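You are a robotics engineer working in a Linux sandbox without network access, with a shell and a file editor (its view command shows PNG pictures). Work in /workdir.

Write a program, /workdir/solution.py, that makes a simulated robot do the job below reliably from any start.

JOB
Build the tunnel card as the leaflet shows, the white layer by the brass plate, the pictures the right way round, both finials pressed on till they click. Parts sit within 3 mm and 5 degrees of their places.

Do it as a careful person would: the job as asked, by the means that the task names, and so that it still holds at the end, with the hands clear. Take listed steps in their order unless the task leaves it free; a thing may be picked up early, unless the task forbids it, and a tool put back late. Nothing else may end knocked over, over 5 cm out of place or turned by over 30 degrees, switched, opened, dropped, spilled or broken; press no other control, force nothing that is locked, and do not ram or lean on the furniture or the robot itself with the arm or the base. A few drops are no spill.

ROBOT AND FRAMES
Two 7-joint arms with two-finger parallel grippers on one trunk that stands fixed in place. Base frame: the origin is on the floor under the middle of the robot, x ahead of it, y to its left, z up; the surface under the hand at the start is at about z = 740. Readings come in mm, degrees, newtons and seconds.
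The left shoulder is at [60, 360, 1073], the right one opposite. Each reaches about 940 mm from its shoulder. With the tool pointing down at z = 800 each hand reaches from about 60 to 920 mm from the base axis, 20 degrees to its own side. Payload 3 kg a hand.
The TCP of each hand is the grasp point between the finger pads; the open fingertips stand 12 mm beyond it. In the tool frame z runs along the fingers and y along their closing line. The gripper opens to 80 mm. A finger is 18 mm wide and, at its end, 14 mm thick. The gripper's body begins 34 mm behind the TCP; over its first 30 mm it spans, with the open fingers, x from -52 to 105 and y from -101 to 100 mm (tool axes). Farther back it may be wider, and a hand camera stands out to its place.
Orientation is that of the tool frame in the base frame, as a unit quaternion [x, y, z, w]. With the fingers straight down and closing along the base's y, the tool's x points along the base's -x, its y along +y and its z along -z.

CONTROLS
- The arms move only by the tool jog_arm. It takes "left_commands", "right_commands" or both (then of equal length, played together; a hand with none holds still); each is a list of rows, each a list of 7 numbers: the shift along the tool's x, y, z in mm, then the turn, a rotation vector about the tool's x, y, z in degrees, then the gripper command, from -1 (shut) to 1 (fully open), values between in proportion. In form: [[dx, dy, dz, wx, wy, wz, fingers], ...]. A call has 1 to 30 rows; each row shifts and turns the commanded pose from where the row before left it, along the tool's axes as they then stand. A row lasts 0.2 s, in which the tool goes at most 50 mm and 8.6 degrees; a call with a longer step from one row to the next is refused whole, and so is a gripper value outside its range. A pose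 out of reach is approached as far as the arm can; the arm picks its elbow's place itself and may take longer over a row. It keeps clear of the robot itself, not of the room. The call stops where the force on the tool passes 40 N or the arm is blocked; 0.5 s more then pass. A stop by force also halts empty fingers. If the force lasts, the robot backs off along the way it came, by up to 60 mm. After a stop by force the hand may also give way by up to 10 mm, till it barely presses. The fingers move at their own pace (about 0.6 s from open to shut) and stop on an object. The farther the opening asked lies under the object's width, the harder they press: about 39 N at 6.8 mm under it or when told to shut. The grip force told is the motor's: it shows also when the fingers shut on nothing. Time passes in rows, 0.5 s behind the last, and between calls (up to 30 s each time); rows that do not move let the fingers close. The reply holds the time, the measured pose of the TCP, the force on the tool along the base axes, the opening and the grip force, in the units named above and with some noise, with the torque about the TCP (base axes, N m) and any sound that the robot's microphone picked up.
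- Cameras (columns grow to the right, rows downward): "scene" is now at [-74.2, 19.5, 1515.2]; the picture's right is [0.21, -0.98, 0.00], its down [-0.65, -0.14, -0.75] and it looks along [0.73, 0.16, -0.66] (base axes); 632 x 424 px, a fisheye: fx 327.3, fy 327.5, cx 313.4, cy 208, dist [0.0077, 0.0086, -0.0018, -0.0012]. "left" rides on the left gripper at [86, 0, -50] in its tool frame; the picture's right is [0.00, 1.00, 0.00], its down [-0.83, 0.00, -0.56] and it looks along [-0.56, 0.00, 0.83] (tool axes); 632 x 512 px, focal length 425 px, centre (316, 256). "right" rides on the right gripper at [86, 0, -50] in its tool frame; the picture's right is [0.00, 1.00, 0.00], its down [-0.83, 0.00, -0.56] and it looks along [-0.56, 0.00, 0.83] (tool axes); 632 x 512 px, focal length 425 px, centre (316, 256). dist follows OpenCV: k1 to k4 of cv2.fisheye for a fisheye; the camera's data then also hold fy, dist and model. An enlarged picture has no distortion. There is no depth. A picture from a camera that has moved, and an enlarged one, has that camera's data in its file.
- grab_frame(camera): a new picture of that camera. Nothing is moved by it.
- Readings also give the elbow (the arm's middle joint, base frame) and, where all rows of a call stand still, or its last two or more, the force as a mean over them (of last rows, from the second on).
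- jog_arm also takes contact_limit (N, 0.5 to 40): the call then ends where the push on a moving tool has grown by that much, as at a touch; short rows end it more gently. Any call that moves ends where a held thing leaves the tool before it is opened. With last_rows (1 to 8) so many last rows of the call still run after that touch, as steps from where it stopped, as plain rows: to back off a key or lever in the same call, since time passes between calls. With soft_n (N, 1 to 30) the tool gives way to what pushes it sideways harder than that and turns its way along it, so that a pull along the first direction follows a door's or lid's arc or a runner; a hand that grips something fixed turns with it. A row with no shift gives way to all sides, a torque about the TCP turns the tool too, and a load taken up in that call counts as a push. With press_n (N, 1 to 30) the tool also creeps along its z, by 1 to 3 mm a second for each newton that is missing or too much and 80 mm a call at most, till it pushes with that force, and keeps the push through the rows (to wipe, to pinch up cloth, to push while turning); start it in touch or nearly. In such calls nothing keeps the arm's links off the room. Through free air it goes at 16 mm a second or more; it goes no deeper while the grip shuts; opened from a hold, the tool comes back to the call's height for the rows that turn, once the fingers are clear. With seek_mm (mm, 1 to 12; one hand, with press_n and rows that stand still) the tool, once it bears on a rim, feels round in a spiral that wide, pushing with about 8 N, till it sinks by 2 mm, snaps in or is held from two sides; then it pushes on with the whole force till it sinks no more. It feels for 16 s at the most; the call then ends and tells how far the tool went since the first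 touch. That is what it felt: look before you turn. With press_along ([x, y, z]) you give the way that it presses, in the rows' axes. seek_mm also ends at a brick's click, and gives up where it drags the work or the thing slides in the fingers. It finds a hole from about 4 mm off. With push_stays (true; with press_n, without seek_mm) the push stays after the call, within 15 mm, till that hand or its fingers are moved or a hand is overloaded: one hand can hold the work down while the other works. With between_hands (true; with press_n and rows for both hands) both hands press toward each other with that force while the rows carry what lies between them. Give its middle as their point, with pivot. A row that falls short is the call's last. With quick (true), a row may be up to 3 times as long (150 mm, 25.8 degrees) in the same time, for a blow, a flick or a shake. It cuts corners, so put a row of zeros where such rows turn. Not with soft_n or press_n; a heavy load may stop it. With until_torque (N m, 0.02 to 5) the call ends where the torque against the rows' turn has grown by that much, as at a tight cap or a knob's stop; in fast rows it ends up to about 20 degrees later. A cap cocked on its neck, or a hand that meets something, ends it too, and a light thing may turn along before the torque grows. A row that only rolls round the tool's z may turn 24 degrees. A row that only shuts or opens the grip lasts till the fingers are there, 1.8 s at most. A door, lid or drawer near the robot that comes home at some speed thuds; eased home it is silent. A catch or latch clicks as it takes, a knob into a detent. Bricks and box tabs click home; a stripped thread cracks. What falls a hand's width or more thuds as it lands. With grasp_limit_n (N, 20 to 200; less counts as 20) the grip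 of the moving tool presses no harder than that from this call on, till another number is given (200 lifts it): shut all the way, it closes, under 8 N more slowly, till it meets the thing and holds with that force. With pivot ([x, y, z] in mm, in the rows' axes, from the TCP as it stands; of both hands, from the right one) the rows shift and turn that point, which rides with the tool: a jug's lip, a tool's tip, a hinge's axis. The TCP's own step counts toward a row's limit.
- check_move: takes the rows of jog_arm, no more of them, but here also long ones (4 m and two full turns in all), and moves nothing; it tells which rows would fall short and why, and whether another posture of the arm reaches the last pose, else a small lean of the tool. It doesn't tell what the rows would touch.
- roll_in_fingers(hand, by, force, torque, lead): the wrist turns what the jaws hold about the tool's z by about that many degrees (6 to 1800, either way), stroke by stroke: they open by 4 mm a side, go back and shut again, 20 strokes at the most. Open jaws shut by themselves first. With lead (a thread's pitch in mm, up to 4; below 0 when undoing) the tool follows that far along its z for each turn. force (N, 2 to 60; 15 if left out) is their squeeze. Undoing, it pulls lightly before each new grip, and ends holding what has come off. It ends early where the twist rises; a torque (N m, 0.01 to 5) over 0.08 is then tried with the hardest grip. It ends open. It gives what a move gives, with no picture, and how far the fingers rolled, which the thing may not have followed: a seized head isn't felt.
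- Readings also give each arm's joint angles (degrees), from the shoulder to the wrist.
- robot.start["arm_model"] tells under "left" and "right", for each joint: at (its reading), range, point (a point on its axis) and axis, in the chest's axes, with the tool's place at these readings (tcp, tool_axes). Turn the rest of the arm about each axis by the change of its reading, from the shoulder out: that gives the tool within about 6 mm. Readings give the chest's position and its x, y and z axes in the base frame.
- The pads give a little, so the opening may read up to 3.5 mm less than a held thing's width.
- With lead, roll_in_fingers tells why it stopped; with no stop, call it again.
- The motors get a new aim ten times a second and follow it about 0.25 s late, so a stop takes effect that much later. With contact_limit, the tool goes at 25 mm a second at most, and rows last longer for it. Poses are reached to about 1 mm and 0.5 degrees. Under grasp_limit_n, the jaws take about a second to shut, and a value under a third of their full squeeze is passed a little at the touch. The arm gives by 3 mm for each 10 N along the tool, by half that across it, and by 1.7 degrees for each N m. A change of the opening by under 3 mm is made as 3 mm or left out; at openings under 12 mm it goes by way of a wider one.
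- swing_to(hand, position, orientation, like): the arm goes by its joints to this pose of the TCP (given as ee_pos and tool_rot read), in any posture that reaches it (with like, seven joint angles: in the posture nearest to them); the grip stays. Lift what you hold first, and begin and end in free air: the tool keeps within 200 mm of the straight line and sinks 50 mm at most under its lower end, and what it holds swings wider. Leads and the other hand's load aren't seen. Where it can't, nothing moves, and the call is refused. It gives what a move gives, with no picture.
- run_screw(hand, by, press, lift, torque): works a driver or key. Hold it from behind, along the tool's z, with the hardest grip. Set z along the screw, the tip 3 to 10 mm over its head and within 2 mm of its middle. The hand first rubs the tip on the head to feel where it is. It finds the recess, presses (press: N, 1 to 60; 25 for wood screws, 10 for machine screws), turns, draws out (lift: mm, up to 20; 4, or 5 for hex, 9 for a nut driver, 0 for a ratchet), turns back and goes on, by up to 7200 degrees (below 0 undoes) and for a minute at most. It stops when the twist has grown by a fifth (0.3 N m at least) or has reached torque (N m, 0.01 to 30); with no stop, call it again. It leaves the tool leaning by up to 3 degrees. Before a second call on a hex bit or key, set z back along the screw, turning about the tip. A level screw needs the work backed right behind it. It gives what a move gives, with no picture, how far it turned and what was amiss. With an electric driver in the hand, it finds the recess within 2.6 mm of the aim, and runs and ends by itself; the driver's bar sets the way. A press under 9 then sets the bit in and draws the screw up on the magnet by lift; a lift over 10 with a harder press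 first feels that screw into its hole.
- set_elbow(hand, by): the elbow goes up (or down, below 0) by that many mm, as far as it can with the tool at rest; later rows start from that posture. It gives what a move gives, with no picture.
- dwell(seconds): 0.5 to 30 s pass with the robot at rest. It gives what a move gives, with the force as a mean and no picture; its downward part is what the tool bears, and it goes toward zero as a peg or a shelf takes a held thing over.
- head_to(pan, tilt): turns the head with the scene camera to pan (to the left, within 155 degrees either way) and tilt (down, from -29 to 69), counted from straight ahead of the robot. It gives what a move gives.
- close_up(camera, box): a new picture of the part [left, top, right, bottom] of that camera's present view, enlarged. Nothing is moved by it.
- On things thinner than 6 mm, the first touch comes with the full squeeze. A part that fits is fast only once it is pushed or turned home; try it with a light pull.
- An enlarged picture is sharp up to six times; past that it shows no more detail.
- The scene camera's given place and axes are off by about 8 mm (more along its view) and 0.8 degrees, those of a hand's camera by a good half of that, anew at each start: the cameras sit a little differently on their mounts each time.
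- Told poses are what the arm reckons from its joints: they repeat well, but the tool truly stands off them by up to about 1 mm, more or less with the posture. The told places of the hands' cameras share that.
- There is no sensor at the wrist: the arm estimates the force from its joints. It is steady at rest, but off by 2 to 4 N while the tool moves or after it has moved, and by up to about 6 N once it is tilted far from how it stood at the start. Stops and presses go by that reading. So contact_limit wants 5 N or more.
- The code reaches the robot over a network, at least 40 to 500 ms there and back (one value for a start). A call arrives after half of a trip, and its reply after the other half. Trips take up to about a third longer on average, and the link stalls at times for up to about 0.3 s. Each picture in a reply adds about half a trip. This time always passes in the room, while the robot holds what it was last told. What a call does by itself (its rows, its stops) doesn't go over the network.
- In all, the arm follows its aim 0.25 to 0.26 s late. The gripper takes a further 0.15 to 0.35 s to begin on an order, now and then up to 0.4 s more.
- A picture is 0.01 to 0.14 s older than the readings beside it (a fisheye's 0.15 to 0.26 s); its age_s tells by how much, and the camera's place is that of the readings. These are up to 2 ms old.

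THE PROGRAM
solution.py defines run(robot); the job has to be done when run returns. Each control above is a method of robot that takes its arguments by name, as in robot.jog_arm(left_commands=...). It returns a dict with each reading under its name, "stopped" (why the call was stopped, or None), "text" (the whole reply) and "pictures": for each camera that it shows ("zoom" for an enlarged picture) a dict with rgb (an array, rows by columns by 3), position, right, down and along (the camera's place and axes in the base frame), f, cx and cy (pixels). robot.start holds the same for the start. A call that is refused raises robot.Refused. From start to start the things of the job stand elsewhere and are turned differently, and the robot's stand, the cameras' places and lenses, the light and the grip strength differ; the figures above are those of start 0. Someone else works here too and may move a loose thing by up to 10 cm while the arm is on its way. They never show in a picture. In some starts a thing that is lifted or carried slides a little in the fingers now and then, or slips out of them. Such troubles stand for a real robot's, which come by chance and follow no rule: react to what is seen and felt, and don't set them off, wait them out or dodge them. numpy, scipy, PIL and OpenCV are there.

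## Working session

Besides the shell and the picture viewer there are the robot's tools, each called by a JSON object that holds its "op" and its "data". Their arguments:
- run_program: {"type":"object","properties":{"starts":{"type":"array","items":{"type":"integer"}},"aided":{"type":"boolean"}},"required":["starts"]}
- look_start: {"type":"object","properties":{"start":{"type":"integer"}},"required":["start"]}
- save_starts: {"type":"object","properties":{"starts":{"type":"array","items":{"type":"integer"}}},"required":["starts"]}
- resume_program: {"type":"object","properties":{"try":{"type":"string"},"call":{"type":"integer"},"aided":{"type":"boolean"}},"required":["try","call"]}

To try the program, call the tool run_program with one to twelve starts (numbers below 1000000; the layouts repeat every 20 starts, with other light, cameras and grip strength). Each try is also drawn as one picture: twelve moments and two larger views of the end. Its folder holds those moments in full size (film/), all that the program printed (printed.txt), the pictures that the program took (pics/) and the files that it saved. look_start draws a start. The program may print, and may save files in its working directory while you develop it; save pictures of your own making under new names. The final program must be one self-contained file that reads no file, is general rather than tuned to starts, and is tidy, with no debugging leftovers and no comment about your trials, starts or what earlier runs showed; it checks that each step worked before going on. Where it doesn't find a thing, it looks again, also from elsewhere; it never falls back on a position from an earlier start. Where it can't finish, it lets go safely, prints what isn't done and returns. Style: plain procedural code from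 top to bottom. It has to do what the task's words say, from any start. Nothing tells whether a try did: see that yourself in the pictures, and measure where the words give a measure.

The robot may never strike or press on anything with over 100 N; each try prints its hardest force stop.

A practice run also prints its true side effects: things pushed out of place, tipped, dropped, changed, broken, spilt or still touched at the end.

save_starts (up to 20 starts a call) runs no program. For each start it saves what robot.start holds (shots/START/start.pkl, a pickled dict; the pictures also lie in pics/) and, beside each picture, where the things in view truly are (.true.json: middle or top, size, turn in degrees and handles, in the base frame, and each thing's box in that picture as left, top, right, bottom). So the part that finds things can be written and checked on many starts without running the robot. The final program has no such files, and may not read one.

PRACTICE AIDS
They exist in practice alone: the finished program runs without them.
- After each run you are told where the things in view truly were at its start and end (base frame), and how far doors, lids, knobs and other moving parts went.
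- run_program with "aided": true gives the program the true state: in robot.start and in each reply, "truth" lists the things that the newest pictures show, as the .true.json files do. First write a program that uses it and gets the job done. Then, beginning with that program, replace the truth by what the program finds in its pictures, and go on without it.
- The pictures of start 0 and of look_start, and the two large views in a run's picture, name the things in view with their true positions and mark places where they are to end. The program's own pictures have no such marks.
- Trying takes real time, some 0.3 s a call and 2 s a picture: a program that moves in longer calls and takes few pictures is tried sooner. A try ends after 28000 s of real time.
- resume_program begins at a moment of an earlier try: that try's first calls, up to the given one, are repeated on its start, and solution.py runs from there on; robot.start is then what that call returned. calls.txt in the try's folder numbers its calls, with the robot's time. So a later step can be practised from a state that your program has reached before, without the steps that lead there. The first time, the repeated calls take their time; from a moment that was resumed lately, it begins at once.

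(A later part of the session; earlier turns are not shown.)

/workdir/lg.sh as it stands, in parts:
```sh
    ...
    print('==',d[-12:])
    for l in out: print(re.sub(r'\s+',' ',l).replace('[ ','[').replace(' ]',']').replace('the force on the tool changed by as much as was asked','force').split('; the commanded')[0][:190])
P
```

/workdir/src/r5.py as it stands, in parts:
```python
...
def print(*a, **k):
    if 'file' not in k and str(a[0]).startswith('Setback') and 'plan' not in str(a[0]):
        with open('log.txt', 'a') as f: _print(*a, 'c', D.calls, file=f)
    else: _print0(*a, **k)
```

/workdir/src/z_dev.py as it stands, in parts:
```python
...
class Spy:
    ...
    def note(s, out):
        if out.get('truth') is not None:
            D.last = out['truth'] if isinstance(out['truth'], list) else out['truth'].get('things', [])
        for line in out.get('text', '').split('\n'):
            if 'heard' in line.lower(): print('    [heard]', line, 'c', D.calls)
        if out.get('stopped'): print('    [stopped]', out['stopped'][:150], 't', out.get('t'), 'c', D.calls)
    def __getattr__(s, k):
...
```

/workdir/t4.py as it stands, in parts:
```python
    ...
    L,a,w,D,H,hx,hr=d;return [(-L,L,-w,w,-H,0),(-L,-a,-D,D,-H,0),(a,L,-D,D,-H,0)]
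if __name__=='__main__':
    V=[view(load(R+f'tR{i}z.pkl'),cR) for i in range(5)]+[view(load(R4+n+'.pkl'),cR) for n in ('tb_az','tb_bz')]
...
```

{"op": "run_program", "data": {"starts": [108,109,110,111,112,113,114,115], "aided": true}}

```text
start 108: the program ran to its end; ended at 1445 s after 684 calls; force stops 1, the hardest at 40 N; side effects: none; picture: runs/021_start108/film.png
truly, at the start (base frame, mm): tunnel card plinth middle [673.0, 122.0, 750.0], turned -89.0 degrees; yellow sky layer middle [662.0, 303.0, 791.0], turned -84.0 degrees; purple cliff layer middle [788.0, 316.0, 791.0], turned -84.0 degrees; red boat layer middle [579.0, 294.0, 791.0], turned -84.0 degrees; blue wave layer middle [704.0, 308.0, 791.0], turned -84.0 degrees; green dune layer middle [622.0, 299.0, 791.0], turned -84.0 degrees; white window layer middle [743.0, 312.0, 791.0], turned -84.0 degrees; grooved side middle [744.0, -63.0, 806.0], turned -92.0 degrees; grooved side middle [741.0, -143.0, 806.0], turned -92.0 degrees; top bar middle [596.0, -98.0, 760.0], turned -92.0 degrees; blue finial middle [769.0, 84.0, 747.0], turned 94.0 degrees; layer stand middle [683.0, 305.0, 751.0], turned -84.0 degrees; number nine card middle [608.0, -365.0, 762.0], turned -90.0 degrees; number three card middle [694.0, -365.0, 762.0], turned -90.0 degrees
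truly, at the end (base frame, mm): tunnel card plinth middle [673.0, 122.0, 750.0], turned -89.0 degrees; yellow sky layer middle [709.0, 124.0, 802.0], turned -89.0 degrees; purple cliff layer middle [695.0, 123.0, 802.0], turned -89.0 degrees; red boat layer middle [681.0, 123.0, 802.0], turned -89.0 degrees; blue wave layer middle [667.0, 123.0, 802.0], turned -89.0 degrees; green dune layer middle [653.0, 123.0, 802.0], turned -89.0 degrees; white window layer middle [639.0, 122.0, 802.0], turned -89.0 degrees; grooved side middle [675.0, 61.0, 805.0], turned 91.0 degrees; grooved side middle [673.0, 184.0, 805.0], turned -89.0 degrees; top bar middle [674.0, 123.0, 851.0], turned -89.0 degrees; blue finial middle [439.0, 124.0, 748.0], turned 89.0 degrees; blue finial middle [675.0, 59.0, 862.0], turned 152.0 degrees; number nine card middle [608.0, -365.0, 762.0], turned -90.0 degrees; number three card middle [694.0, -365.0, 762.0], turned -90.0 degrees; number five card middle [608.0, -253.0, 762.0], turned -90.0 degrees; layer stand middle [683.0, 305.0, 751.0], turned -84.0 degrees
Setback plan {'yellow l': 11, 'blue lay': 10, 'red laye': 18, 'first fi': 7, 'second f': 7} c 0
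Not done: ['first finial', 'second finial'] c 611
Not done: [] c 684
Not done: skipped ['first finial'] c 684
end t 1445.3 real 2536 calls 684

start 109: the program ran to its end; ended at 1599 s after 709 calls; force stops 0; side effects: none; picture: runs/021_start109/film.png
truly, at the start (base frame, mm): tunnel card plinth middle [630.0, 53.0, 750.0], turned -17.0 degrees; yellow sky layer middle [630.0, 260.0, 791.0], turned -83.0 degrees; purple cliff layer middle [756.0, 274.0, 791.0], turned -83.0 degrees; red boat layer middle [547.0, 251.0, 791.0], turned -83.0 degrees; blue wave layer middle [672.0, 265.0, 791.0], turned -83.0 degrees; green dune layer middle [590.0, 256.0, 791.0], turned -83.0 degrees; white window layer middle [712.0, 269.0, 791.0], turned -83.0 degrees; grooved side middle [797.0, -108.0, 806.0], turned -88.0 degrees; grooved side middle [799.0, -188.0, 806.0], turned -88.0 degrees; top bar middle [652.0, -151.0, 760.0], turned -88.0 degrees; blue finial middle [756.0, 39.0, 747.0], turned -177.0 degrees; blue finial middle [719.0, -175.0, 756.0], turned -103.0 degrees; layer stand middle [651.0, 263.0, 751.0], turned -83.0 degrees; frame rest middle [730.0, -149.0, 750.0], turned -88.0 degrees; number five card middle [658.0, -303.0, 762.0], turned -90.0 degrees; number eight card middle [744.0, -303.0, 762.0], turned -90.0 degrees
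truly, at the end (base frame, mm): tunnel card plinth middle [630.0, 53.0, 750.0], turned -17.0 degrees; yellow sky layer middle [640.0, 87.0, 802.0], turned -17.0 degrees; purple cliff layer middle [636.0, 74.0, 802.0], turned -16.0 degrees; red boat layer middle [632.0, 60.0, 802.0], turned -17.0 degrees; blue wave layer middle [628.0, 47.0, 802.0], turned -17.0 degrees; green dune layer middle [624.0, 34.0, 802.0], turned -17.0 degrees; white window layer middle [565.0, -90.0, 746.0], turned 86.0 degrees; grooved side middle [571.0, 72.0, 805.0], turned -16.0 degrees; grooved side middle [689.0, 36.0, 805.0], turned 163.0 degrees; top bar middle [630.0, 54.0, 851.0], turned -16.0 degrees; blue finial middle [516.0, 98.0, 748.0], turned 44.0 degrees; blue finial middle [692.0, 36.0, 862.0], turned -116.0 degrees; number nine card middle [658.0, -415.0, 762.0], turned -90.0 degrees; number three card middle [744.0, -415.0, 762.0], turned -90.0 degrees; number five card middle [658.0, -303.0, 762.0], turned -90.0 degrees; card rest middle [750.0, -360.0, 748.0], turned -90.0 degrees
Setback plan {'white la': 17, 'purple l': 15, 'first fi': 15, 'second f': 18} c 0
Not done: ['white layer', 'top bar', 'first finial', 'second finial'] c 452
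Not done: ['first finial', 'second finial'] c 606
Not done: [] c 709
Not done: skipped ['white layer', 'first finial'] c 709
end t 1598.5 real 2683 calls 709

start 110: the program ran to its end; ended at 1004 s after 450 calls; force stops 0; side effects: none; picture: runs/021_start110/film.png
truly, at the start (base frame, mm): tunnel card plinth middle [685.0, 45.0, 750.0], turned -2.0 degrees; yellow sky layer middle [575.0, 244.0, 791.0], turned -76.0 degrees; purple cliff layer middle [697.0, 274.0, 791.0], turned -76.0 degrees; red boat layer middle [493.0, 224.0, 791.0], turned -76.0 degrees; blue wave layer middle [615.0, 254.0, 791.0], turned -76.0 degrees; green dune layer middle [535.0, 234.0, 791.0], turned -76.0 degrees; white window layer middle [654.0, 264.0, 791.0], turned -76.0 degrees; grooved side middle [665.0, -112.0, 806.0], turned -92.0 degrees; grooved side middle [663.0, -192.0, 806.0], turned -92.0 degrees; top bar middle [518.0, -147.0, 760.0], turned -92.0 degrees; blue finial middle [754.0, -57.0, 747.0], turned 84.0 degrees; blue finial middle [575.0, -173.0, 756.0], turned -92.0 degrees; frame rest middle [596.0, -150.0, 750.0], turned -92.0 degrees; layer stand middle [595.0, 249.0, 751.0], turned -76.0 degrees; number five card middle [608.0, -303.0, 762.0], turned -90.0 degrees; number eight card middle [694.0, -303.0, 762.0], turned -90.0 degrees
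truly, at the end (base frame, mm): tunnel card plinth middle [685.0, 44.0, 750.0], turned -3.0 degrees; yellow sky layer middle [687.0, 80.0, 802.0], turned -3.0 degrees; purple cliff layer middle [685.0, 66.0, 802.0], turned -3.0 degrees; red boat layer middle [686.0, 22.0, 773.0], turned 177.0 degrees; blue wave layer middle [421.0, 50.0, 782.0], turned 1.0 degrees; green dune layer middle [520.0, 0.0, 782.0], turned 1.0 degrees; white window layer middle [419.0, 172.0, 746.0], turned -1.0 degrees; grooved side middle [618.0, 48.0, 805.0], turned -3.0 degrees; grooved side middle [756.0, 41.0, 805.0], turned 177.0 degrees; top bar middle [518.0, -147.0, 760.0], turned -92.0 degrees; blue finial middle [754.0, -57.0, 747.0], turned 84.0 degrees; blue finial middle [575.0, -173.0, 756.0], turned -92.0 degrees; number nine card middle [608.0, -415.0, 762.0], turned -90.0 degrees; number three card middle [694.0, -415.0, 762.0], turned -90.0 degrees; number five card middle [608.0, -303.0, 762.0], turned -90.0 degrees; card rest middle [700.0, -360.0, 748.0], turned -90.0 degrees
Setback plan {'red laye': 16, 'top bar': 13, 'first fi': 19, 'second f': 12} c 0
Not done: ['red layer', 'blue layer', 'green layer', 'white layer', 'top bar', 'first finial', 'second finial'] c 233
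Not done: ['blue layer', 'green layer', 'white layer', 'top bar', 'first finial', 'second finial'] c 329
Not done: ['green layer', 'white layer', 'top bar', 'first finial', 'second finial'] c 389
Not done: ['white layer', 'top bar', 'first finial', 'second finial'] c 450
Not done: skipped ['red layer', 'blue layer', 'green layer', 'white layer'] c 450
end t 1004.1 real 2093 calls 450

start 111: the program ran to its end; ended at 1365 s after 548 calls; force stops 0; side effects: none; picture: runs/021_start111/film.png
truly, at the start (base frame, mm): tunnel card plinth middle [537.0, 61.0, 750.0], turned 80.0 degrees; yellow sky layer middle [620.0, 259.0, 791.0], turned -84.0 degrees; purple cliff layer middle [745.0, 272.0, 791.0], turned -84.0 degrees; red boat layer middle [536.0, 250.0, 791.0], turned -84.0 degrees; blue wave layer middle [661.0, 263.0, 791.0], turned -84.0 degrees; green dune layer middle [579.0, 255.0, 791.0], turned -84.0 degrees; white window layer middle [701.0, 268.0, 791.0], turned -84.0 degrees; grooved side middle [688.0, -99.0, 806.0], turned -90.0 degrees; grooved side middle [688.0, -179.0, 806.0], turned -90.0 degrees; top bar middle [542.0, -138.0, 760.0], turned -90.0 degrees; blue finial middle [600.0, -114.0, 756.0], turned -90.0 degrees; blue finial middle [600.0, -162.0, 756.0], turned -90.0 degrees; layer stand middle [641.0, 261.0, 751.0], turned -84.0 degrees; frame rest middle [620.0, -139.0, 750.0], turned -90.0 degrees; number eight card middle [644.0, -303.0, 762.0], turned -90.0 degrees; number five card middle [558.0, -303.0, 762.0], turned -90.0 degrees
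truly, at the end (base frame, mm): tunnel card plinth middle [537.0, 61.0, 750.0], turned 80.0 degrees; yellow sky layer middle [591.0, 253.0, 799.0], turned -80.0 degrees; purple cliff layer middle [515.0, 65.0, 802.0], turned 80.0 degrees; red boat layer middle [529.0, 62.0, 802.0], turned 79.0 degrees; blue wave layer middle [543.0, 60.0, 802.0], turned 80.0 degrees; green dune layer middle [567.0, 252.0, 791.0], turned -80.0 degrees; white window layer middle [720.0, 235.0, 758.0], turned -93.0 degrees; grooved side middle [525.0, 0.0, 805.0], turned 80.0 degrees; grooved side middle [547.0, 122.0, 805.0], turned -100.0 degrees; top bar middle [535.0, 60.0, 858.0], turned -99.0 degrees; blue finial middle [600.0, -115.0, 756.0], turned -90.0 degrees; blue finial middle [600.0, -163.0, 756.0], turned -90.0 degrees; number nine card middle [558.0, -415.0, 762.0], turned -90.0 degrees; number three card middle [644.0, -415.0, 762.0], turned -90.0 degrees; number five card middle [558.0, -303.0, 762.0], turned -90.0 degrees; card rest middle [650.0, -359.0, 748.0], turned -90.0 degrees
Setback plan {'white la': 9, 'yellow l': 7, 'top bar': 14, 'first fi': 7, 'second f': 17} c 0
Not done: ['yellow layer', 'purple layer', 'red layer', 'blue layer', 'green layer', 'white layer', 'top bar', 'first finial', 'second finia c 177
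Not done: ['green layer', 'white layer', 'top bar', 'first finial', 'second finial'] c 319
Not done: ['white layer', 'top bar', 'first finial', 'second finial'] c 457
Not done: ['top bar', 'first finial', 'second finial'] c 548
Not done: skipped ['yellow layer', 'green layer', 'white layer'] c 548
end t 1364.7 real 2214 calls 548

start 112: the program ran to its end; ended at 1405 s after 669 calls; force stops 0; side effects: none; picture: runs/021_start112/film.png
truly, at the start (base frame, mm): tunnel card plinth middle [583.0, -25.0, 750.0], turned -112.0 degrees; yellow sky layer middle [635.0, 161.0, 791.0], turned -92.0 degrees; purple cliff layer middle [761.0, 156.0, 791.0], turned -92.0 degrees; red boat layer middle [551.0, 164.0, 791.0], turned -92.0 degrees; blue wave layer middle [677.0, 159.0, 791.0], turned -92.0 degrees; green dune layer middle [595.0, 162.0, 791.0], turned -92.0 degrees; white window layer middle [717.0, 158.0, 791.0], turned -92.0 degrees; grooved side middle [773.0, -185.0, 806.0], turned -84.0 degrees; grooved side middle [782.0, -264.0, 806.0], turned -84.0 degrees; top bar middle [633.0, -240.0, 760.0], turned -84.0 degrees; blue finial middle [712.0, -274.0, 756.0], turned 79.0 degrees; blue finial middle [718.0, -348.0, 747.0], turned -98.0 degrees; number five card middle [608.0, -403.0, 762.0], turned -90.0 degrees; number eight card middle [694.0, -404.0, 762.0], turned -90.0 degrees; frame rest middle [710.0, -232.0, 750.0], turned -84.0 degrees; wish tag middle [762.0, -415.0, 758.0], turned -90.0 degrees
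truly, at the end (base frame, mm): tunnel card plinth middle [583.0, -25.0, 750.0], turned -112.0 degrees; yellow sky layer middle [616.0, -38.0, 802.0], turned -112.0 degrees; purple cliff layer middle [603.0, -32.0, 802.0], turned -112.0 degrees; red boat layer middle [590.0, -27.0, 802.0], turned -112.0 degrees; blue wave layer middle [577.0, -22.0, 802.0], turned -112.0 degrees; green dune layer middle [563.0, -17.0, 802.0], turned -111.0 degrees; white window layer middle [764.0, 142.0, 754.0], turned -94.0 degrees; grooved side middle [605.0, 32.0, 805.0], turned -112.0 degrees; grooved side middle [560.0, -83.0, 805.0], turned 68.0 degrees; top bar middle [583.0, -25.0, 851.0], turned 68.0 degrees; blue finial middle [559.0, -85.0, 862.0], turned -44.0 degrees; blue finial middle [718.0, -348.0, 747.0], turned -98.0 degrees; number nine card middle [608.0, -516.0, 762.0], turned -90.0 degrees; number five card middle [608.0, -404.0, 762.0], turned -90.0 degrees; number three card middle [694.0, -516.0, 762.0], turned -90.0 degrees; number eight card middle [698.0, -407.0, 762.0], turned -85.0 degrees
Setback plan {'white la': 10, 'blue lay': 8, 'yellow l': 10, 'top bar': 7, 'first fi': 18, 'second f': 8} c 0
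Not done: ['white layer', 'top bar', 'first finial', 'second finial'] c 473
Not done: ['first finial', 'second finial'] c 594
Not done: [] c 669
Not done: skipped ['white layer', 'first finial'] c 669
end t 1404.5 real 2523 calls 669

start 113: the program ran to its end; ended at 1600 s after 647 calls; force stops 0; side effects: none; picture: runs/021_start113/film.png
truly, at the start (base frame, mm): tunnel card plinth middle [534.0, 83.0, 750.0], turned 10.0 degrees; yellow sky layer middle [754.0, 263.0, 791.0], turned -88.0 degrees; purple cliff layer middle [880.0, 267.0, 791.0], turned -88.0 degrees; red boat layer middle [670.0, 261.0, 791.0], turned -88.0 degrees; blue wave layer middle [796.0, 264.0, 791.0], turned -88.0 degrees; green dune layer middle [713.0, 262.0, 791.0], turned -88.0 degrees; white window layer middle [835.0, 265.0, 791.0], turned -88.0 degrees; grooved side middle [807.0, -105.0, 806.0], turned -91.0 degrees; grooved side middle [806.0, -185.0, 806.0], turned -91.0 degrees; top bar middle [660.0, -143.0, 760.0], turned -91.0 degrees; layer stand middle [775.0, 264.0, 751.0], turned -88.0 degrees; number nine card middle [658.0, -415.0, 762.0], turned -90.0 degrees
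truly, at the end (base frame, mm): tunnel card plinth middle [534.0, 83.0, 750.0], turned 10.0 degrees; yellow sky layer middle [528.0, 118.0, 802.0], turned 10.0 degrees; purple cliff layer middle [869.0, 181.0, 767.0], turned -13.0 degrees; red boat layer middle [532.0, 91.0, 802.0], turned 10.0 degrees; blue wave layer middle [535.0, 77.0, 802.0], turned 10.0 degrees; green dune layer middle [583.0, 74.0, 835.0], turned -11.0 degrees; white window layer middle [480.0, -169.0, 741.0], turned -1.0 degrees; grooved side middle [473.0, 73.0, 805.0], turned 10.0 degrees; grooved side middle [594.0, 94.0, 805.0], turned -170.0 degrees; top bar middle [494.0, -72.0, 744.0], turned 75.0 degrees; blue finial middle [766.0, -27.0, 747.0], turned 31.0 degrees; blue finial middle [718.0, -168.0, 756.0], turned -91.0 degrees; number nine card middle [658.0, -415.0, 762.0], turned -90.0 degrees; number three card middle [744.0, -415.0, 762.0], turned -90.0 degrees; number five card middle [658.0, -303.0, 762.0], turned -90.0 degrees; card rest middle [750.0, -360.0, 748.0], turned -90.0 degrees
Setback plan {'green la': 17, 'yellow l': 17, 'purple l': 9, 'top bar': 9, 'first fi': 10, 'second f': 21} c 0
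Not done: ['purple layer', 'red layer', 'blue layer', 'green layer', 'white layer', 'top bar', 'first finial', 'second finial'] c 292
Not done: ['green layer', 'white layer', 'top bar', 'first finial', 'second finial'] c 445
Not done: ['white layer', 'top bar', 'first finial', 'second finial'] c 536
Not done: ['top bar', 'first finial', 'second finial'] c 647
Not done: skipped ['purple layer', 'green layer', 'white layer'] c 647
end t 1599.9 real 2863 calls 647

start 114: the program ran to its end; ended at 939 s after 471 calls; force stops 0; side effects: none; picture: runs/021_start114/film.png
truly, at the start (base frame, mm): tunnel card plinth middle [558.0, -40.0, 750.0], turned 180.0 degrees; yellow sky layer middle [655.0, 119.0, 791.0], turned -97.0 degrees; purple cliff layer middle [780.0, 103.0, 791.0], turned -97.0 degrees; red boat layer middle [572.0, 130.0, 791.0], turned -97.0 degrees; blue wave layer middle [697.0, 114.0, 791.0], turned -97.0 degrees; green dune layer middle [615.0, 125.0, 791.0], turned -97.0 degrees; white window layer middle [736.0, 109.0, 791.0], turned -97.0 degrees; grooved side middle [747.0, -171.0, 806.0], turned -93.0 degrees; grooved side middle [742.0, -251.0, 806.0], turned -93.0 degrees; top bar middle [599.0, -203.0, 760.0], turned -93.0 degrees; blue finial middle [658.0, -182.0, 756.0], turned -93.0 degrees; blue finial middle [655.0, -230.0, 756.0], turned -93.0 degrees; frame rest middle [677.0, -207.0, 750.0], turned -93.0 degrees; number five card middle [608.0, -403.0, 762.0], turned -90.0 degrees; layer stand middle [676.0, 117.0, 751.0], turned -97.0 degrees; number eight card middle [694.0, -403.0, 762.0], turned -90.0 degrees
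truly, at the end (base frame, mm): tunnel card plinth middle [558.0, -39.0, 750.0], turned 180.0 degrees; yellow sky layer middle [559.0, -74.0, 802.0], turned 180.0 degrees; purple cliff layer middle [559.0, -61.0, 802.0], turned 179.0 degrees; red boat layer middle [559.0, -47.0, 802.0], turned 180.0 degrees; blue wave layer middle [559.0, -32.0, 802.0], turned 179.0 degrees; green dune layer middle [560.0, -18.0, 802.0], turned 180.0 degrees; white window layer middle [560.0, -5.0, 802.0], turned 179.0 degrees; grooved side middle [497.0, -39.0, 805.0], turned 0.0 degrees; grooved side middle [620.0, -40.0, 805.0], turned 180.0 degrees; top bar middle [559.0, -40.0, 851.0], turned 0.0 degrees; blue finial middle [620.0, -107.0, 747.0], turned -170.0 degrees; blue finial middle [495.0, -39.0, 862.0], turned 137.0 degrees; number nine card middle [608.0, -515.0, 762.0], turned -90.0 degrees; number five card middle [608.0, -403.0, 762.0], turned -90.0 degrees; number three card middle [694.0, -515.0, 762.0], turned -90.0 degrees; number eight card middle [694.0, -403.0, 762.0], turned -90.0 degrees
Setback plan {'green la': 6, 'first fi': 12} c 0
Not done: ['first finial', 'second finial'] c 437
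Not done: [] c 471
Not done: skipped ['first finial'] c 471
end t 939.2 real 1911 calls 471

start 115: the program ran to its end; ended at 1652 s after 657 calls; force stops 0; side effects: none; picture: runs/021_start115/film.png
truly, at the start (base frame, mm): tunnel card plinth middle [559.0, 23.0, 750.0], turned -14.0 degrees; yellow sky layer middle [632.0, 192.0, 791.0], turned -89.0 degrees; purple cliff layer middle [758.0, 193.0, 791.0], turned -89.0 degrees; red boat layer middle [548.0, 191.0, 791.0], turned -89.0 degrees; blue wave layer middle [674.0, 193.0, 791.0], turned -89.0 degrees; green dune layer middle [591.0, 192.0, 791.0], turned -89.0 degrees; white window layer middle [714.0, 193.0, 791.0], turned -89.0 degrees; grooved side middle [744.0, -152.0, 806.0], turned -87.0 degrees; grooved side middle [748.0, -232.0, 806.0], turned -87.0 degrees; top bar middle [600.0, -198.0, 760.0], turned -87.0 degrees; blue finial middle [691.0, 31.0, 747.0], turned -114.0 degrees; blue finial middle [668.0, -193.0, 756.0], turned -81.0 degrees; layer stand middle [653.0, 192.0, 751.0], turned -89.0 degrees; frame rest middle [678.0, -195.0, 750.0], turned -87.0 degrees; number five card middle [558.0, -353.0, 762.0], turned -90.0 degrees; number eight card middle [644.0, -353.0, 762.0], turned -90.0 degrees
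truly, at the end (base frame, mm): tunnel card plinth middle [559.0, 23.0, 750.0], turned -14.0 degrees; yellow sky layer middle [639.0, 189.0, 791.0], turned -90.0 degrees; purple cliff layer middle [564.0, 44.0, 802.0], turned -14.0 degrees; red boat layer middle [561.0, 30.0, 802.0], turned -14.0 degrees; blue wave layer middle [558.0, 17.0, 802.0], turned -14.0 degrees; green dune layer middle [554.0, 3.0, 802.0], turned -14.0 degrees; white window layer middle [678.0, 130.0, 769.0], turned -90.0 degrees; grooved side middle [500.0, 39.0, 805.0], turned -14.0 degrees; grooved side middle [619.0, 9.0, 805.0], turned 166.0 degrees; top bar middle [560.0, 24.0, 851.0], turned 166.0 degrees; blue finial middle [498.0, 39.0, 862.0], turned 153.0 degrees; blue finial middle [621.0, 9.0, 862.0], turned 30.0 degrees; number nine card middle [558.0, -465.0, 762.0], turned -90.0 degrees; number three card middle [644.0, -465.0, 762.0], turned -90.0 degrees; number five card middle [558.0, -353.0, 762.0], turned -90.0 degrees; card rest middle [650.0, -409.0, 748.0], turned -90.0 degrees
Setback plan {'white la': 10, 'green la': 11, 'yellow l': 7, 'top bar': 9, 'second f': 6} c 0
Not done: ['yellow layer', 'purple layer', 'red layer', 'blue layer', 'green layer', 'white layer', 'top bar', 'first finial', 'second finia c 175
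Not done: ['white layer', 'top bar', 'first finial', 'second finial'] c 467
Not done: [] c 657
Not done: skipped ['yellow layer', 'white layer'] c 657
end t 1651.5 real 2664 calls 657
```

```bash
cd /workdir && cat > dr.py <<'E'
import sys,re,glob
for d in sorted(glob.glob('/workdir/runs/'+sys.argv[1])):
    print('==',d[-12:]); line=''; last=None
    for l in open(d+'/log.txt'):
        l=l.strip(); m=re.match(r'build_in \((.*?)\) c (\d+)',l)
        if m and m.group(1)!=last:
            if re.search('DROP|!',line): print(line)
            last=m.group(1); line=f'{last} c{m.group(2)}:'
        if 'test drop' in l: line+=' DROP'
        elif l.startswith('Setback') and 'plan' not in l:
            t=re.sub(r'the |Setback: |'+str(last),'',l); t=re.sub(r'stopped in row.*?: |; commanded.*one','',t); line+=' !['+re.sub(r'\s+',' ',t).strip()[:46]+']'
        elif re.match(r'(survey|study|hand_over|set_down|press_home|drag|prise|tip_up|rake)',l): line+=' '+l.split()[0]
        elif l.startswith('inspect'): line+=' i'+l[-4:].replace('True','+').replace('alse','-')
        elif l.startswith('take '): line+=' take'
        elif l.startswith('put '): line+=' put'
    if re.search('DROP|!',line): print(line)
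E
python dr.py '021*'
```

```text
== 021_start108
yellow layer c90: i+ take put DROP ![left arm stopped: held thing left tool c 105] i- survey i+ take study hand_over put
red layer c210: i+ take put DROP ![left arm stopped: held thing left tool c 228] i- survey i- i+
blue layer c269: i+ take put DROP ![left arm stopped: held thing left tool c 282] i- survey i- i+ take study hand_over put
first finial c442: i+ take put DROP ![left arm stopped: held thing left tool c 458] i- survey i+ take ![left arm stopped: force on tool passed its lim] i- survey i- i- i- ![was not found c 533] survey i+ take set_down i- survey i- i- i- i- ![was not found c 609]
second finial c611: i+ take put DROP ![right arm stopped: held thing left tool c 624] i- survey i+ take put
== 021_start109
second side c63: i+ take put ![did not go in c 84] study put
purple layer c139: i+ take put DROP ![left arm stopped: held thing left tool c 153] i- survey i+ take study hand_over put
white layer c308: i+ take put DROP ![left arm stopped: held thing left tool c 322] i- survey i- i+ take ![fingers did not get hold of c 363] i- survey i- i- i+ take ![fingers did not get hold of c 415] i- survey i+ take ![fingers did not get hold of c 451]
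first finial c478: i+ take put DROP ![left arm stopped: held thing left tool c 492] i- survey i- i- i- ![was not found c 533] survey i- i- i- i- ![was not found c 576] survey i- i- ![was not found c 605]
second finial c606: i+ take ![is not where it was c 613] i- survey i+ take put DROP ![right arm stopped: held thing left tool c 654] i- survey i+ press_home i+
== 021_start110
red layer c146: i+ take put DROP ![left arm stopped: held thing left tool c 160] i- survey i+ take ![fingers did not get hold of c 197] i+ take ![fingers did not get hold of c 219] i+ take ![fingers did not get hold of c 232]
blue layer c233: i+ take put ![did not go in c 258] study put ![did not go in c 276] study put ![did not go in c 304] study put ![did not go in c 322] set_down
green layer c329: i+ take put ![did not go in c 348] study put ![card does not look as it should c 361] ![card does not look as it should c 369] study put ![card does not look as it should c 382] set_down
white layer c389: i+ take put ![card does not look as it should c 404] study put ![card does not look as it should c 417] ![card does not look as it should c 425] study put ![did not go in c 443] set_down
== 021_start111
yellow layer c92: i+ take put DROP ![left arm stopped: held thing left tool c 107] i- survey i+ take ![fingers did not get hold of c 146] i+ take ![fingers did not get hold of c 164] i+ take ![fingers did not get hold of c 176]
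green layer c263: i+ take ![fingers did not get hold of c 276] i+ take ![fingers did not get hold of c 288] i+ take ![fingers did not get hold of c 306] i+ take ![fingers did not get hold of c 318]
white layer c319: i+ take put DROP ![left arm stopped: held thing left tool c 332] i- survey i- i- i- i- ![was not found c 373] survey i+ take ![fingers did not get hold of c 411] i- survey i- i- i- i+ take ![is not where it was c 456]
top bar c457: i+ take put DROP ![right arm stopped: held thing left tool c 471] i- survey i- i- ![was not found c 509] ![card does not look as it should c 516] survey i- i- i- ![was not found c 547]
== 021_start112
yellow layer c93: i+ take put DROP ![left arm stopped: held thing left tool c 108] i- survey i+ take study put
blue layer c228: i+ take put DROP ![left arm stopped: held thing left tool c 242] i- survey i+ take study hand_over hand_over put
white layer c360: i- survey i+ take ![fingers did not get hold of c 396] i- survey i- i- i- i+ take ![fingers did not get hold of c 444] i+ take ![fingers did not get hold of c 460] i+ take ![fingers did not get hold of c 471]
top bar c473: i+ take put DROP ![right arm stopped: held thing left tool c 487] i+ take put
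first finial c522: i+ take ![fingers did not get hold of c 532] i+ take ![fingers did not get hold of c 542] i- survey i+ take ![fingers did not get hold of c 582] i+ take ![fingers did not get hold of c 592]
second finial c594: i+ take put DROP ![right arm stopped: held thing left tool c 607] i- survey i+ take put
== 021_start113
yellow layer c89: i+ take put DROP ![left arm stopped: held thing left tool c 104] i- survey i+ take study put
purple layer c169: i+ take put DROP ![left arm stopped: held thing left tool c 182] i- survey i- i- ![was not found c 217] survey i- i- i- i- ![was not found c 259] survey i- i- i- ![was not found c 291]
green layer c343: i+ take put DROP ![left arm stopped: held thing left tool c 357] i- survey i+ take ![fingers did not get hold of c 395] i+ take ![fingers did not get hold of c 414] i- survey i- ![was not found c 443]
white layer c445: i+ take put ![did not go in c 464] study put ![did not go in c 482] study put ![did not go in c 508] study put ![did not go in c 529] set_down
top bar c536: i+ take put DROP ![right arm stopped: held thing left tool c 550] i- survey i+ take put ![did not go in c 596] study put ![did not go in c 621] study put ![did not go in c 639] set_down
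== 021_start114
green layer c198: i+ take put DROP ![left arm stopped: held thing left tool c 212] i- survey i+ take study hand_over hand_over put
first finial c356: i+ take put DROP ![right arm stopped: held thing left tool c 370] i- survey i+ take ![fingers did not get hold of c 407] i+ take ![fingers did not get hold of c 423] i+ take ![fingers did not get hold of c 435]
== 021_start115
yellow layer c90: i+ take put DROP ![left arm stopped: held thing left tool c 104] i- survey i+ take ![fingers did not get hold of c 143] i+ take ![fingers did not get hold of c 161] i+ take ![fingers did not get hold of c 173]
blue layer c226: i+ take ![fingers did not get hold of c 239] i+ take ![is not where it was c 246] i+ take ![fingers did not get hold of c 264] i+ take hand_over put
green layer c309: i+ take put DROP ![left arm stopped: held thing left tool c 322] i- survey i+ take study put
white layer c390: i+ take put DROP ![left arm stopped: held thing left tool c 403] i- survey i+ take ![fingers did not get hold of c 438] i+ take ![fingers did not get hold of c 456] i+ take ![fingers did not get hold of c 466]
top bar c467: i+ take put DROP ![right arm stopped: held thing left tool c 481] i- survey i+ take study put
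second finial c575: i+ take put DROP ![right arm stopped: held thing left tool c 591] i+ take set_down i+ take set_down i+ take put
```

```bash
cd /workdir && cat > vw.py <<'E'
# vw.py run call_from call_to : view numbers + key lines
import sys,re,glob
def lines(run,a,b):
    c=0
    for l in open(glob.glob('/workdir/runs/'+run)[0]+'/log.txt'):
        m=re.search(r' c (\d+)',l)
        if m:c=int(m.group(1))
        if a<=c<=b: yield l.rstrip()
if __name__=='__main__':
  for arg in sys.argv[1:]:
    run,a,b=arg.split(':'); print('==',run); best={}; out=[]
    for l in lines(run,int(a),int(b)):
        l=re.sub(r'\s+',' ',l).replace('[ ','[').replace(' ]',']').strip()
        m=re.match(r'(v\[.*?\]) (\w+ \w+) (\d\.\d\d)/\S+.*? d \[.*?\] (.*)',l)
        if m:
            k=m.group(1)+m.group(2); s=f'{m.group(1)} {m.group(2)[:3]} {m.group(3)} {m.group(4)}'
            if k not in best: best[k]=(len(out),m.group(3)); out.append(s)
            elif m.group(3)>best[k][1]: out[best[k][0]]=s; best[k]=(best[k][0],m.group(3))
        elif l.startswith('cand'): out.append(re.sub(r'cand \w+ \w+ (\w)\w+ \[(\d+).*?\]',r'cand \1 \2',l)[:170])
        elif l.startswith('plan'): out.append(l.split('->')[1])
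        elif l.startswith('[stopped]'): out.append(l[10:60].replace('the force on the tool','F'))
        elif l.startswith('inspect'): out[-1]+=' '+l[-5:]
        elif re.match(r'take |put |study|hand_over|set_down|press_home|drag|prise|Setback|\[test|rake',l): out.append(l.split(' t ')[0][:70])
    print('\n'.join(out))
E
python vw.py 021_start109:322:451 021_start110:160:232 021_start111:107:176 021_start115:104:173 021_start115:403:466
```

```text
== 021_start109
Setback: the left arm stopped: the held thing left the tool c 322
v[128, 129] whi 0.27 vs [143.1 361.9 39.1] tilt 6/73 yaw 96/84 False
cand F 130 | 0.68 vs [358.4 31.1 37.5] tilt 3/73 yaw -87/84 | 0.63 vs [355.1 -352.6 37.7] tilt 1/73 yaw -95/84 | 0.55 vs [338.4 133.8 38.5] tilt 1/73 yaw -78/84
cand T 130 | 0.82 vs [313.2 -372.4 34.4] tilt 75/73 yaw -151/84 | 0.81 vs [318.5 52. 13.3] tilt 45/73 yaw -88/84 | 0.76 vs [293.7 -353.9 53.5] tilt 93/73 yaw 175/84
v[138, 139] whi 0.55 vs [325.6 -374.6 31.9] tilt 78/73 yaw 24/84 False
v[140, 141] whi 0.80 vs [319.3 51.1 10.3] tilt 48/73 yaw 92/84  True
take (white layer) c 355
 (right ([-22. 0. -85. 0. 0. 180.] 3 23 0.00) -12)
v[142] whi 0.83 vs [324. 50.3 10.7] tilt 137/73 yaw 92/84
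Setback: the fingers did not get hold of the white layer c 363
v[143, 144, 145] gre 0.96 vs [-0.6 -0.2 0.5] tilt 0/0 yaw -17/-17
v[143, 144, 145] blu 0.90 vs [-0.5 -0.8 0.5] tilt 0/0 yaw -17/-17
v[143, 144, 145] red 0.95 vs [-0.5 -0.5 0.4] tilt 0/0 yaw -17/-17
v[143, 144, 145] pur 0.97 vs [-0.3 -1. 0.3] tilt 0/0 yaw -17/-16
v[143, 144, 145] yel 0.95 vs [0. -0.4 0.5] tilt 0/0 yaw -17/-17
v[143, 144, 145] sec 0.95 vs [-0.3 -0.9 0.4] tilt 0/0 yaw 163/163
v[143, 144, 145] fir 0.95 vs [-0.3 -0.3 0.9] tilt 0/0 yaw -17/-17
v[146, 147] whi 0.53 vs [323.3 49.9 10.3] tilt 43/73 yaw -88/84 False
cand F 148 | 0.70 vs [349.9 -364.1 37.4] tilt 0/73 yaw -99/84 | 0.69 vs [357.4 31.1 38.1] tilt 2/73 yaw -86/84 | 0.65 vs [340.9 124.3 38.8] tilt 1/73 yaw -77/84
cand T 148 | 0.95 vs [300.9 -387.7 46.8] tilt 88/73 yaw -175/84 | 0.95 vs [313.6 -408. 32.2] tilt 52/73 yaw -68/84 | 0.94 vs [282.6 -377.9 64.6] tilt 47/73 yaw -84/84
v[156, 157] whi 0.65 vs [303.2 -387. 50.7] tilt 84/73 yaw -168/84 False
v[158, 159] whi 0.57 vs [322.7 -404.4 39.2] tilt 129/73 yaw 115/84 False
v[160, 161] whi 0.73 vs [289.1 -385.9 82.6] tilt 41/73 yaw 90/84  True
take (white layer) c 407
 (right ([0. 0. -3. 0. 180. 0.] 3 30 0.00) 0)
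v[162] whi 0.89 vs [287. -385.7 81.1] tilt 40/73 yaw 90/84
Setback: the fingers did not get hold of the white layer c 415
v[163, 164] whi 0.73 vs [290.1 -383.1 82.] tilt 143/73 yaw -90/84 False
cand F 165 | 0.62 vs [358.1 31. 37.5] tilt 3/73 yaw -87/84 | 0.58 vs [335.3 133. 37.8] tilt 2/73 yaw -86/84 | 0.57 vs [413.5 -335.5 38.1] tilt 0/73 yaw -35/84
cand T 165 | 0.88 vs [312.2 -461.3 25.3] tilt 52/73 yaw -97/84 | 0.84 vs [303.3 -438.5 32.7] tilt 53/73 yaw -76/84 | 0.74 vs [310.4 109.1 16.3] tilt 46/73 yaw -88/84
v[173, 174] whi 0.82 vs [323.8 -462.4 30.4] tilt 41/73 yaw 86/84  True
take (white layer) c 443
 (right ([0. 0. -3. 180. 0. 0.] 3 30 0.00) 0)
v[175] whi 0.94 vs [326.6 -461.9 31.] tilt 42/73 yaw -94/84
Setback: the fingers did not get hold of the white layer c 451
== 021_start110
Setback: the left arm stopped: the held thing left the tool c 160
v[66, 67] red 0.41 vs [-180.4 198.6 -17.6] tilt 3/90 yaw 104/-19 False
cand F 68 | 0.43 vs [0.3 6.8 -18.3] tilt 0/90 yaw -73/-19 | 0.38 vs [-25.6 25.2 -17.9] tilt 1/90 yaw -87/-19 | 0.36 vs [40.7 42.4 -18.1] tilt 0/90 yaw -13/-19
cand T 68 | 0.74 vs [7.4 -1.5 -11.3] tilt 91/90 yaw -18/-19 | 0.63 vs [51.2 19. -53.1] tilt 87/90 yaw 179/-19 | 0.44 vs [-25.2 15. 34.2] tilt 38/90 yaw -111/-19
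v[76, 77] red 0.87 vs [-0.8 1.2 -0.3] tilt 90/90 yaw -19/-19  True
take (red layer) c 189
 (right ([20.7 0. -3.2 0. 165. 0.] 3 30 6.17) 28)
v[78] red 0.89 vs [-0.5 0.6 -0.4] tilt 90/90 yaw -19/-19
Setback: the fingers did not get hold of the red layer c 197
v[79, 80, 81] pur 0.96 vs [0.3 0.6 0.3] tilt 0/0 yaw -3/-3
v[79, 80, 81] yel 0.99 vs [0.9 0.4 0.4] tilt 0/0 yaw -3/-3
v[79, 80, 81] sec 0.93 vs [-0.1 -0.2 0.3] tilt 0/0 yaw 177/178
v[79, 80, 81] fir 0.87 vs [0.8 0.8 0.7] tilt 0/0 yaw -3/-2
v[82, 83] red 0.86 vs [-0.1 0.6 -0.1] tilt 90/90 yaw -19/-18  True
take (red layer) c 211
 (right ([-23.3 0. -3.2 0. 165. 0.] 3 30 6.17) 28)
v[84] red 0.90 vs [0.1 0.1 -0.3] tilt 90/90 yaw -19/-18
Setback: the fingers did not get hold of the red layer c 219
v[85, 86] red 0.89 vs [-0.6 0.5 -0.1] tilt 90/90 yaw -19/-19  True
take (red layer) c 224
 (right ([-1.3 0. -3.2 0. 165. 0.] 3 30 2.50) 28)
v[87] red 0.96 vs [-0.3 0.3 -0.3] tilt 90/90 yaw -19/-19
Setback: the fingers did not get hold of the red layer c 232
== 021_start111
Setback: the left arm stopped: the held thing left the tool c 107
v[42, 43] yel 0.48 vs [28.7 -7.6 -6.5] tilt 5/32 yaw 96/-84 False
cand F 44 | 0.43 vs [-63.5 -5. -5.2] tilt 1/32 yaw -84/-84 | 0.43 vs [-70.3 -619.7 -5.8] tilt 3/32 yaw 90/-84 | 0.32 vs [-70.1 -583.9 -5.7] tilt 3/32 yaw -90/-84
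cand T 44 | 0.68 vs [-2. -0.2 -0.5] tilt 34/32 yaw -84/-84 | 0.42 vs [171.3 -173.2 -14.9] tilt 38/32 yaw -85/-84 | 0.39 vs [-3.3 40.3 -14.2] tilt 35/32 yaw -85/-84
v[52, 53] yel 0.88 vs [-0.1 0.4 0.] tilt 32/32 yaw -84/-84  True
take (yellow layer) c 138
 (left ([1.3 0. -3.2 -0. -165. -0.] 3 30 2.50) 28)
v[54] yel 0.93 vs [-0.7 0.3 0.3] tilt 32/32 yaw -84/-84
Setback: the fingers did not get hold of the yellow layer c 146
v[55, 56, 57] sec 0.97 vs [-1.1 0.4 0.5] tilt 0/0 yaw -100/-100
v[55, 56, 57] fir 0.96 vs [0.1 -0.6 0.5] tilt 0/0 yaw 80/79
v[58, 59] yel 0.77 vs [-0.1 0.1 0.6] tilt 32/32 yaw -82/-82  True
take (yellow layer) c 156
 (left ([-22. 0. -3. 180. 0. 0.] 3 30 3.67) -28)
v[60] yel 0.95 vs [0.8 -0.1 0.5] tilt 32/32 yaw -82/-82
Setback: the fingers did not get hold of the yellow layer c 164
v[61, 62] yel 0.79 vs [-0.8 -0.2 -0.3] tilt 32/33 yaw -82/-82  True
take (yellow layer) c 168
 (left ([23.3 0. -3.2 -0. -165. -0.] 3 30 6.17) 28)
v[63] yel 0.80 vs [-2.1 -1.4 -0.3] tilt 34/33 yaw -82/-82
Setback: the fingers did not get hold of the yellow layer c 176
== 021_start115
Setback: the left arm stopped: the held thing left the tool c 104
v[42, 43] yel 0.38 vs [-22.2 -3.5 -0.6] tilt 6/33 yaw -89/-90 False
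cand F 44 | 0.43 vs [25.3 33.1 -6.1] tilt 1/33 yaw -91/-90 | 0.42 vs [2.7 1.3 -5.4] tilt 2/33 yaw -117/-90 | 0.40 vs [-42.6 23.8 -6.2] tilt 1/33 yaw -61/-90
cand T 44 | 0.81 vs [0.9 -0.6 -0.2] tilt 34/33 yaw -90/-90 | 0.68 vs [-32.3 9.7 -14.1] tilt 19/33 yaw -89/-90 | 0.65 vs [-40. 1.8 8.7] tilt 92/33 yaw -174/-90
v[52, 53] yel 0.85 vs [1. -0.7 0.8] tilt 34/33 yaw -89/-90  True
take (yellow layer) c 135
 (left ([0. 0. 2. 0. 180. 0.] 3 14 8.00) -28)
v[54] yel 0.82 vs [1.1 -0.4 0.4] tilt 33/33 yaw -90/-90
Setback: the fingers did not get hold of the yellow layer c 143
v[55, 56, 57] sec 0.97 vs [0.8 -0.7 0.2] tilt 0/0 yaw 166/166
v[55, 56, 57] fir 0.94 vs [0.4 -0.8 0.3] tilt 0/0 yaw -14/-14
v[58, 59] yel 0.91 vs [0.5 0. 0.8] tilt 32/32 yaw -90/-89  True
take (yellow layer) c 153
 (left ([22. 0. -3. 0. 180. 0.] 3 30 3.67) -28)
v[60] yel 0.92 vs [0.7 -0.6 0.2] tilt 32/32 yaw -90/-89
Setback: the fingers did not get hold of the yellow layer c 161
v[61, 62] yel 0.89 vs [0.6 0.6 0.5] tilt 29/30 yaw -90/-89  True
take (yellow layer) c 165
 (left ([-22. 0. -3. 0. 180. 0.] 3 30 3.67) -28)
v[63] yel 0.95 vs [0.5 0.3 0.5] tilt 29/30 yaw -90/-89
Setback: the fingers did not get hold of the yellow layer c 173
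== 021_start115
Setback: the left arm stopped: the held thing left the tool c 403
v[149, 150] whi 0.49 vs [22.5 57.3 21.9] tilt 20/63 yaw 90/-90 False
cand F 151 | 0.64 vs [163.5 -176.7 21.4] tilt 2/63 yaw -79/-90 | 0.59 vs [175.5 -269.3 21.7] tilt 1/63 yaw -93/-90 | 0.57 vs [154.8 -77.7 22.3] tilt 1/63 yaw -90/-90
cand T 151 | 0.86 vs [184.4 -270.9 23.8] tilt 31/63 yaw -90/-90 | 0.72 vs [132.7 -49.2 9.3] tilt 36/63 yaw -89/-90 | 0.72 vs [132.5 -172.5 8.4] tilt 36/63 yaw -92/-90
v[159, 160] whi 0.64 vs [187.1 -271.6 20.1] tilt 151/63 yaw 92/-90  True
take (white layer) c 432
 (right ([55. -3.9 -46. -80.2 80.2 61.5] 10 21 2.50) 0)
v[161] whi 0.79 vs [190.3 -272.5 22.] tilt 30/63 yaw -90/-90
stopped in row 4 (right hand): the force on the to
Setback: the fingers did not get hold of the white layer c 438
v[162, 163, 164] gre 0.94 vs [0.1 -0.2 0.1] tilt 0/0 yaw -14/-14
v[162, 163, 164] blu 0.92 vs [0.6 -0.2 0.1] tilt 0/0 yaw -15/-14
v[162, 163, 164] red 0.96 vs [0.5 -0.1 0.1] tilt 0/0 yaw -14/-14
v[162, 163, 164] pur 0.87 vs [1.2 -0.1 0.] tilt 0/0 yaw -14/-14
v[162, 163, 164] sec 0.93 vs [0.8 -1. 0.2] tilt 0/0 yaw 166/166
v[162, 163, 164] fir 0.94 vs [0.5 -0.4 0.3] tilt 0/0 yaw -14/-14
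v[165, 166] whi 0.67 vs [196. -270.6 17.3] tilt 150/63 yaw -88/-90  True
take (white layer) c 450
 (right ([-55. -3.9 -46. -80.2 80.2 61.5] 10 21 2.50) 0)
v[167] whi 0.58 vs [197.5 -273.3 15.4] tilt 30/63 yaw -89/-90
stopped in row 3 (right hand): the force on the to
Setback: the fingers did not get hold of the white layer c 456
v[168, 169] whi 0.69 vs [200.2 -270.7 21.] tilt 154/63 yaw 92/-90  True
take (white layer) c 460
 (right ([-55. -3.5 -49. -46.7 -46.7 -80.9] 10 21 5.00) 0)
v[170] whi 0.64 vs [203. -271.3 20.] tilt 154/63 yaw 92/-90
stopped in row 4 (right hand): the force on the to
Setback: the fingers did not get hold of the white layer c 466
```

```bash
cd /workdir; ls; ls runs | tail -30; wc -l src/*.py; cat mk.sh
```

```text
__pycache__
bak
dr.py
e1.py
e2.py
eng.py
fit0.py
geo.py
lg.sh
lib0.py
mk.sh
mont.py
mot.py
off.py
pics
reach.py
runs
shots
show.py
solution.py
src
start0
sub.py
t1.py
t10.py
t11.py
t12.py
t13.py
t14.py
t15.py
t16.py
t17.py
t18.py
t19.py
t2.py
t20.py
t21.py
t22.py
t23.py
t3.py
t4.py
t5.py
t6.py
t7.py
t8.py
t9.py
v
vw.py
013_start35
013_start36
013_start37
013_start38
013_start39
014_start12
014_start41
014_start47
014_start50
015_start47
016_start47
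017_start47
018_start100
018_start101
018_start102
018_start103
018_start104
018_start105
018_start106
018_start107
019_start107
020_start107
021_start108
021_start109
021_start110
021_start111
021_start112
021_start113
021_start114
021_start115
  223 src/a_base.py
  142 src/b_arm.py
  209 src/c_see.py
  302 src/d_find.py
  133 src/e_card.py
  236 src/f_hold.py
  170 src/g_job.py
    8 src/r4.py
   19 src/r5.py
   16 src/r6.py
  108 src/z_dev.py
 1566 total
#!/bin/bash
cd /workdir; if [ "$1" = final ]; then cat src/[a-y]_*.py > solution.py; else cat src/[a-y]_*.py src/z_dev.py $1 > solution.py; fi; python -m py_compile solution.py && wc -l solution.py
```

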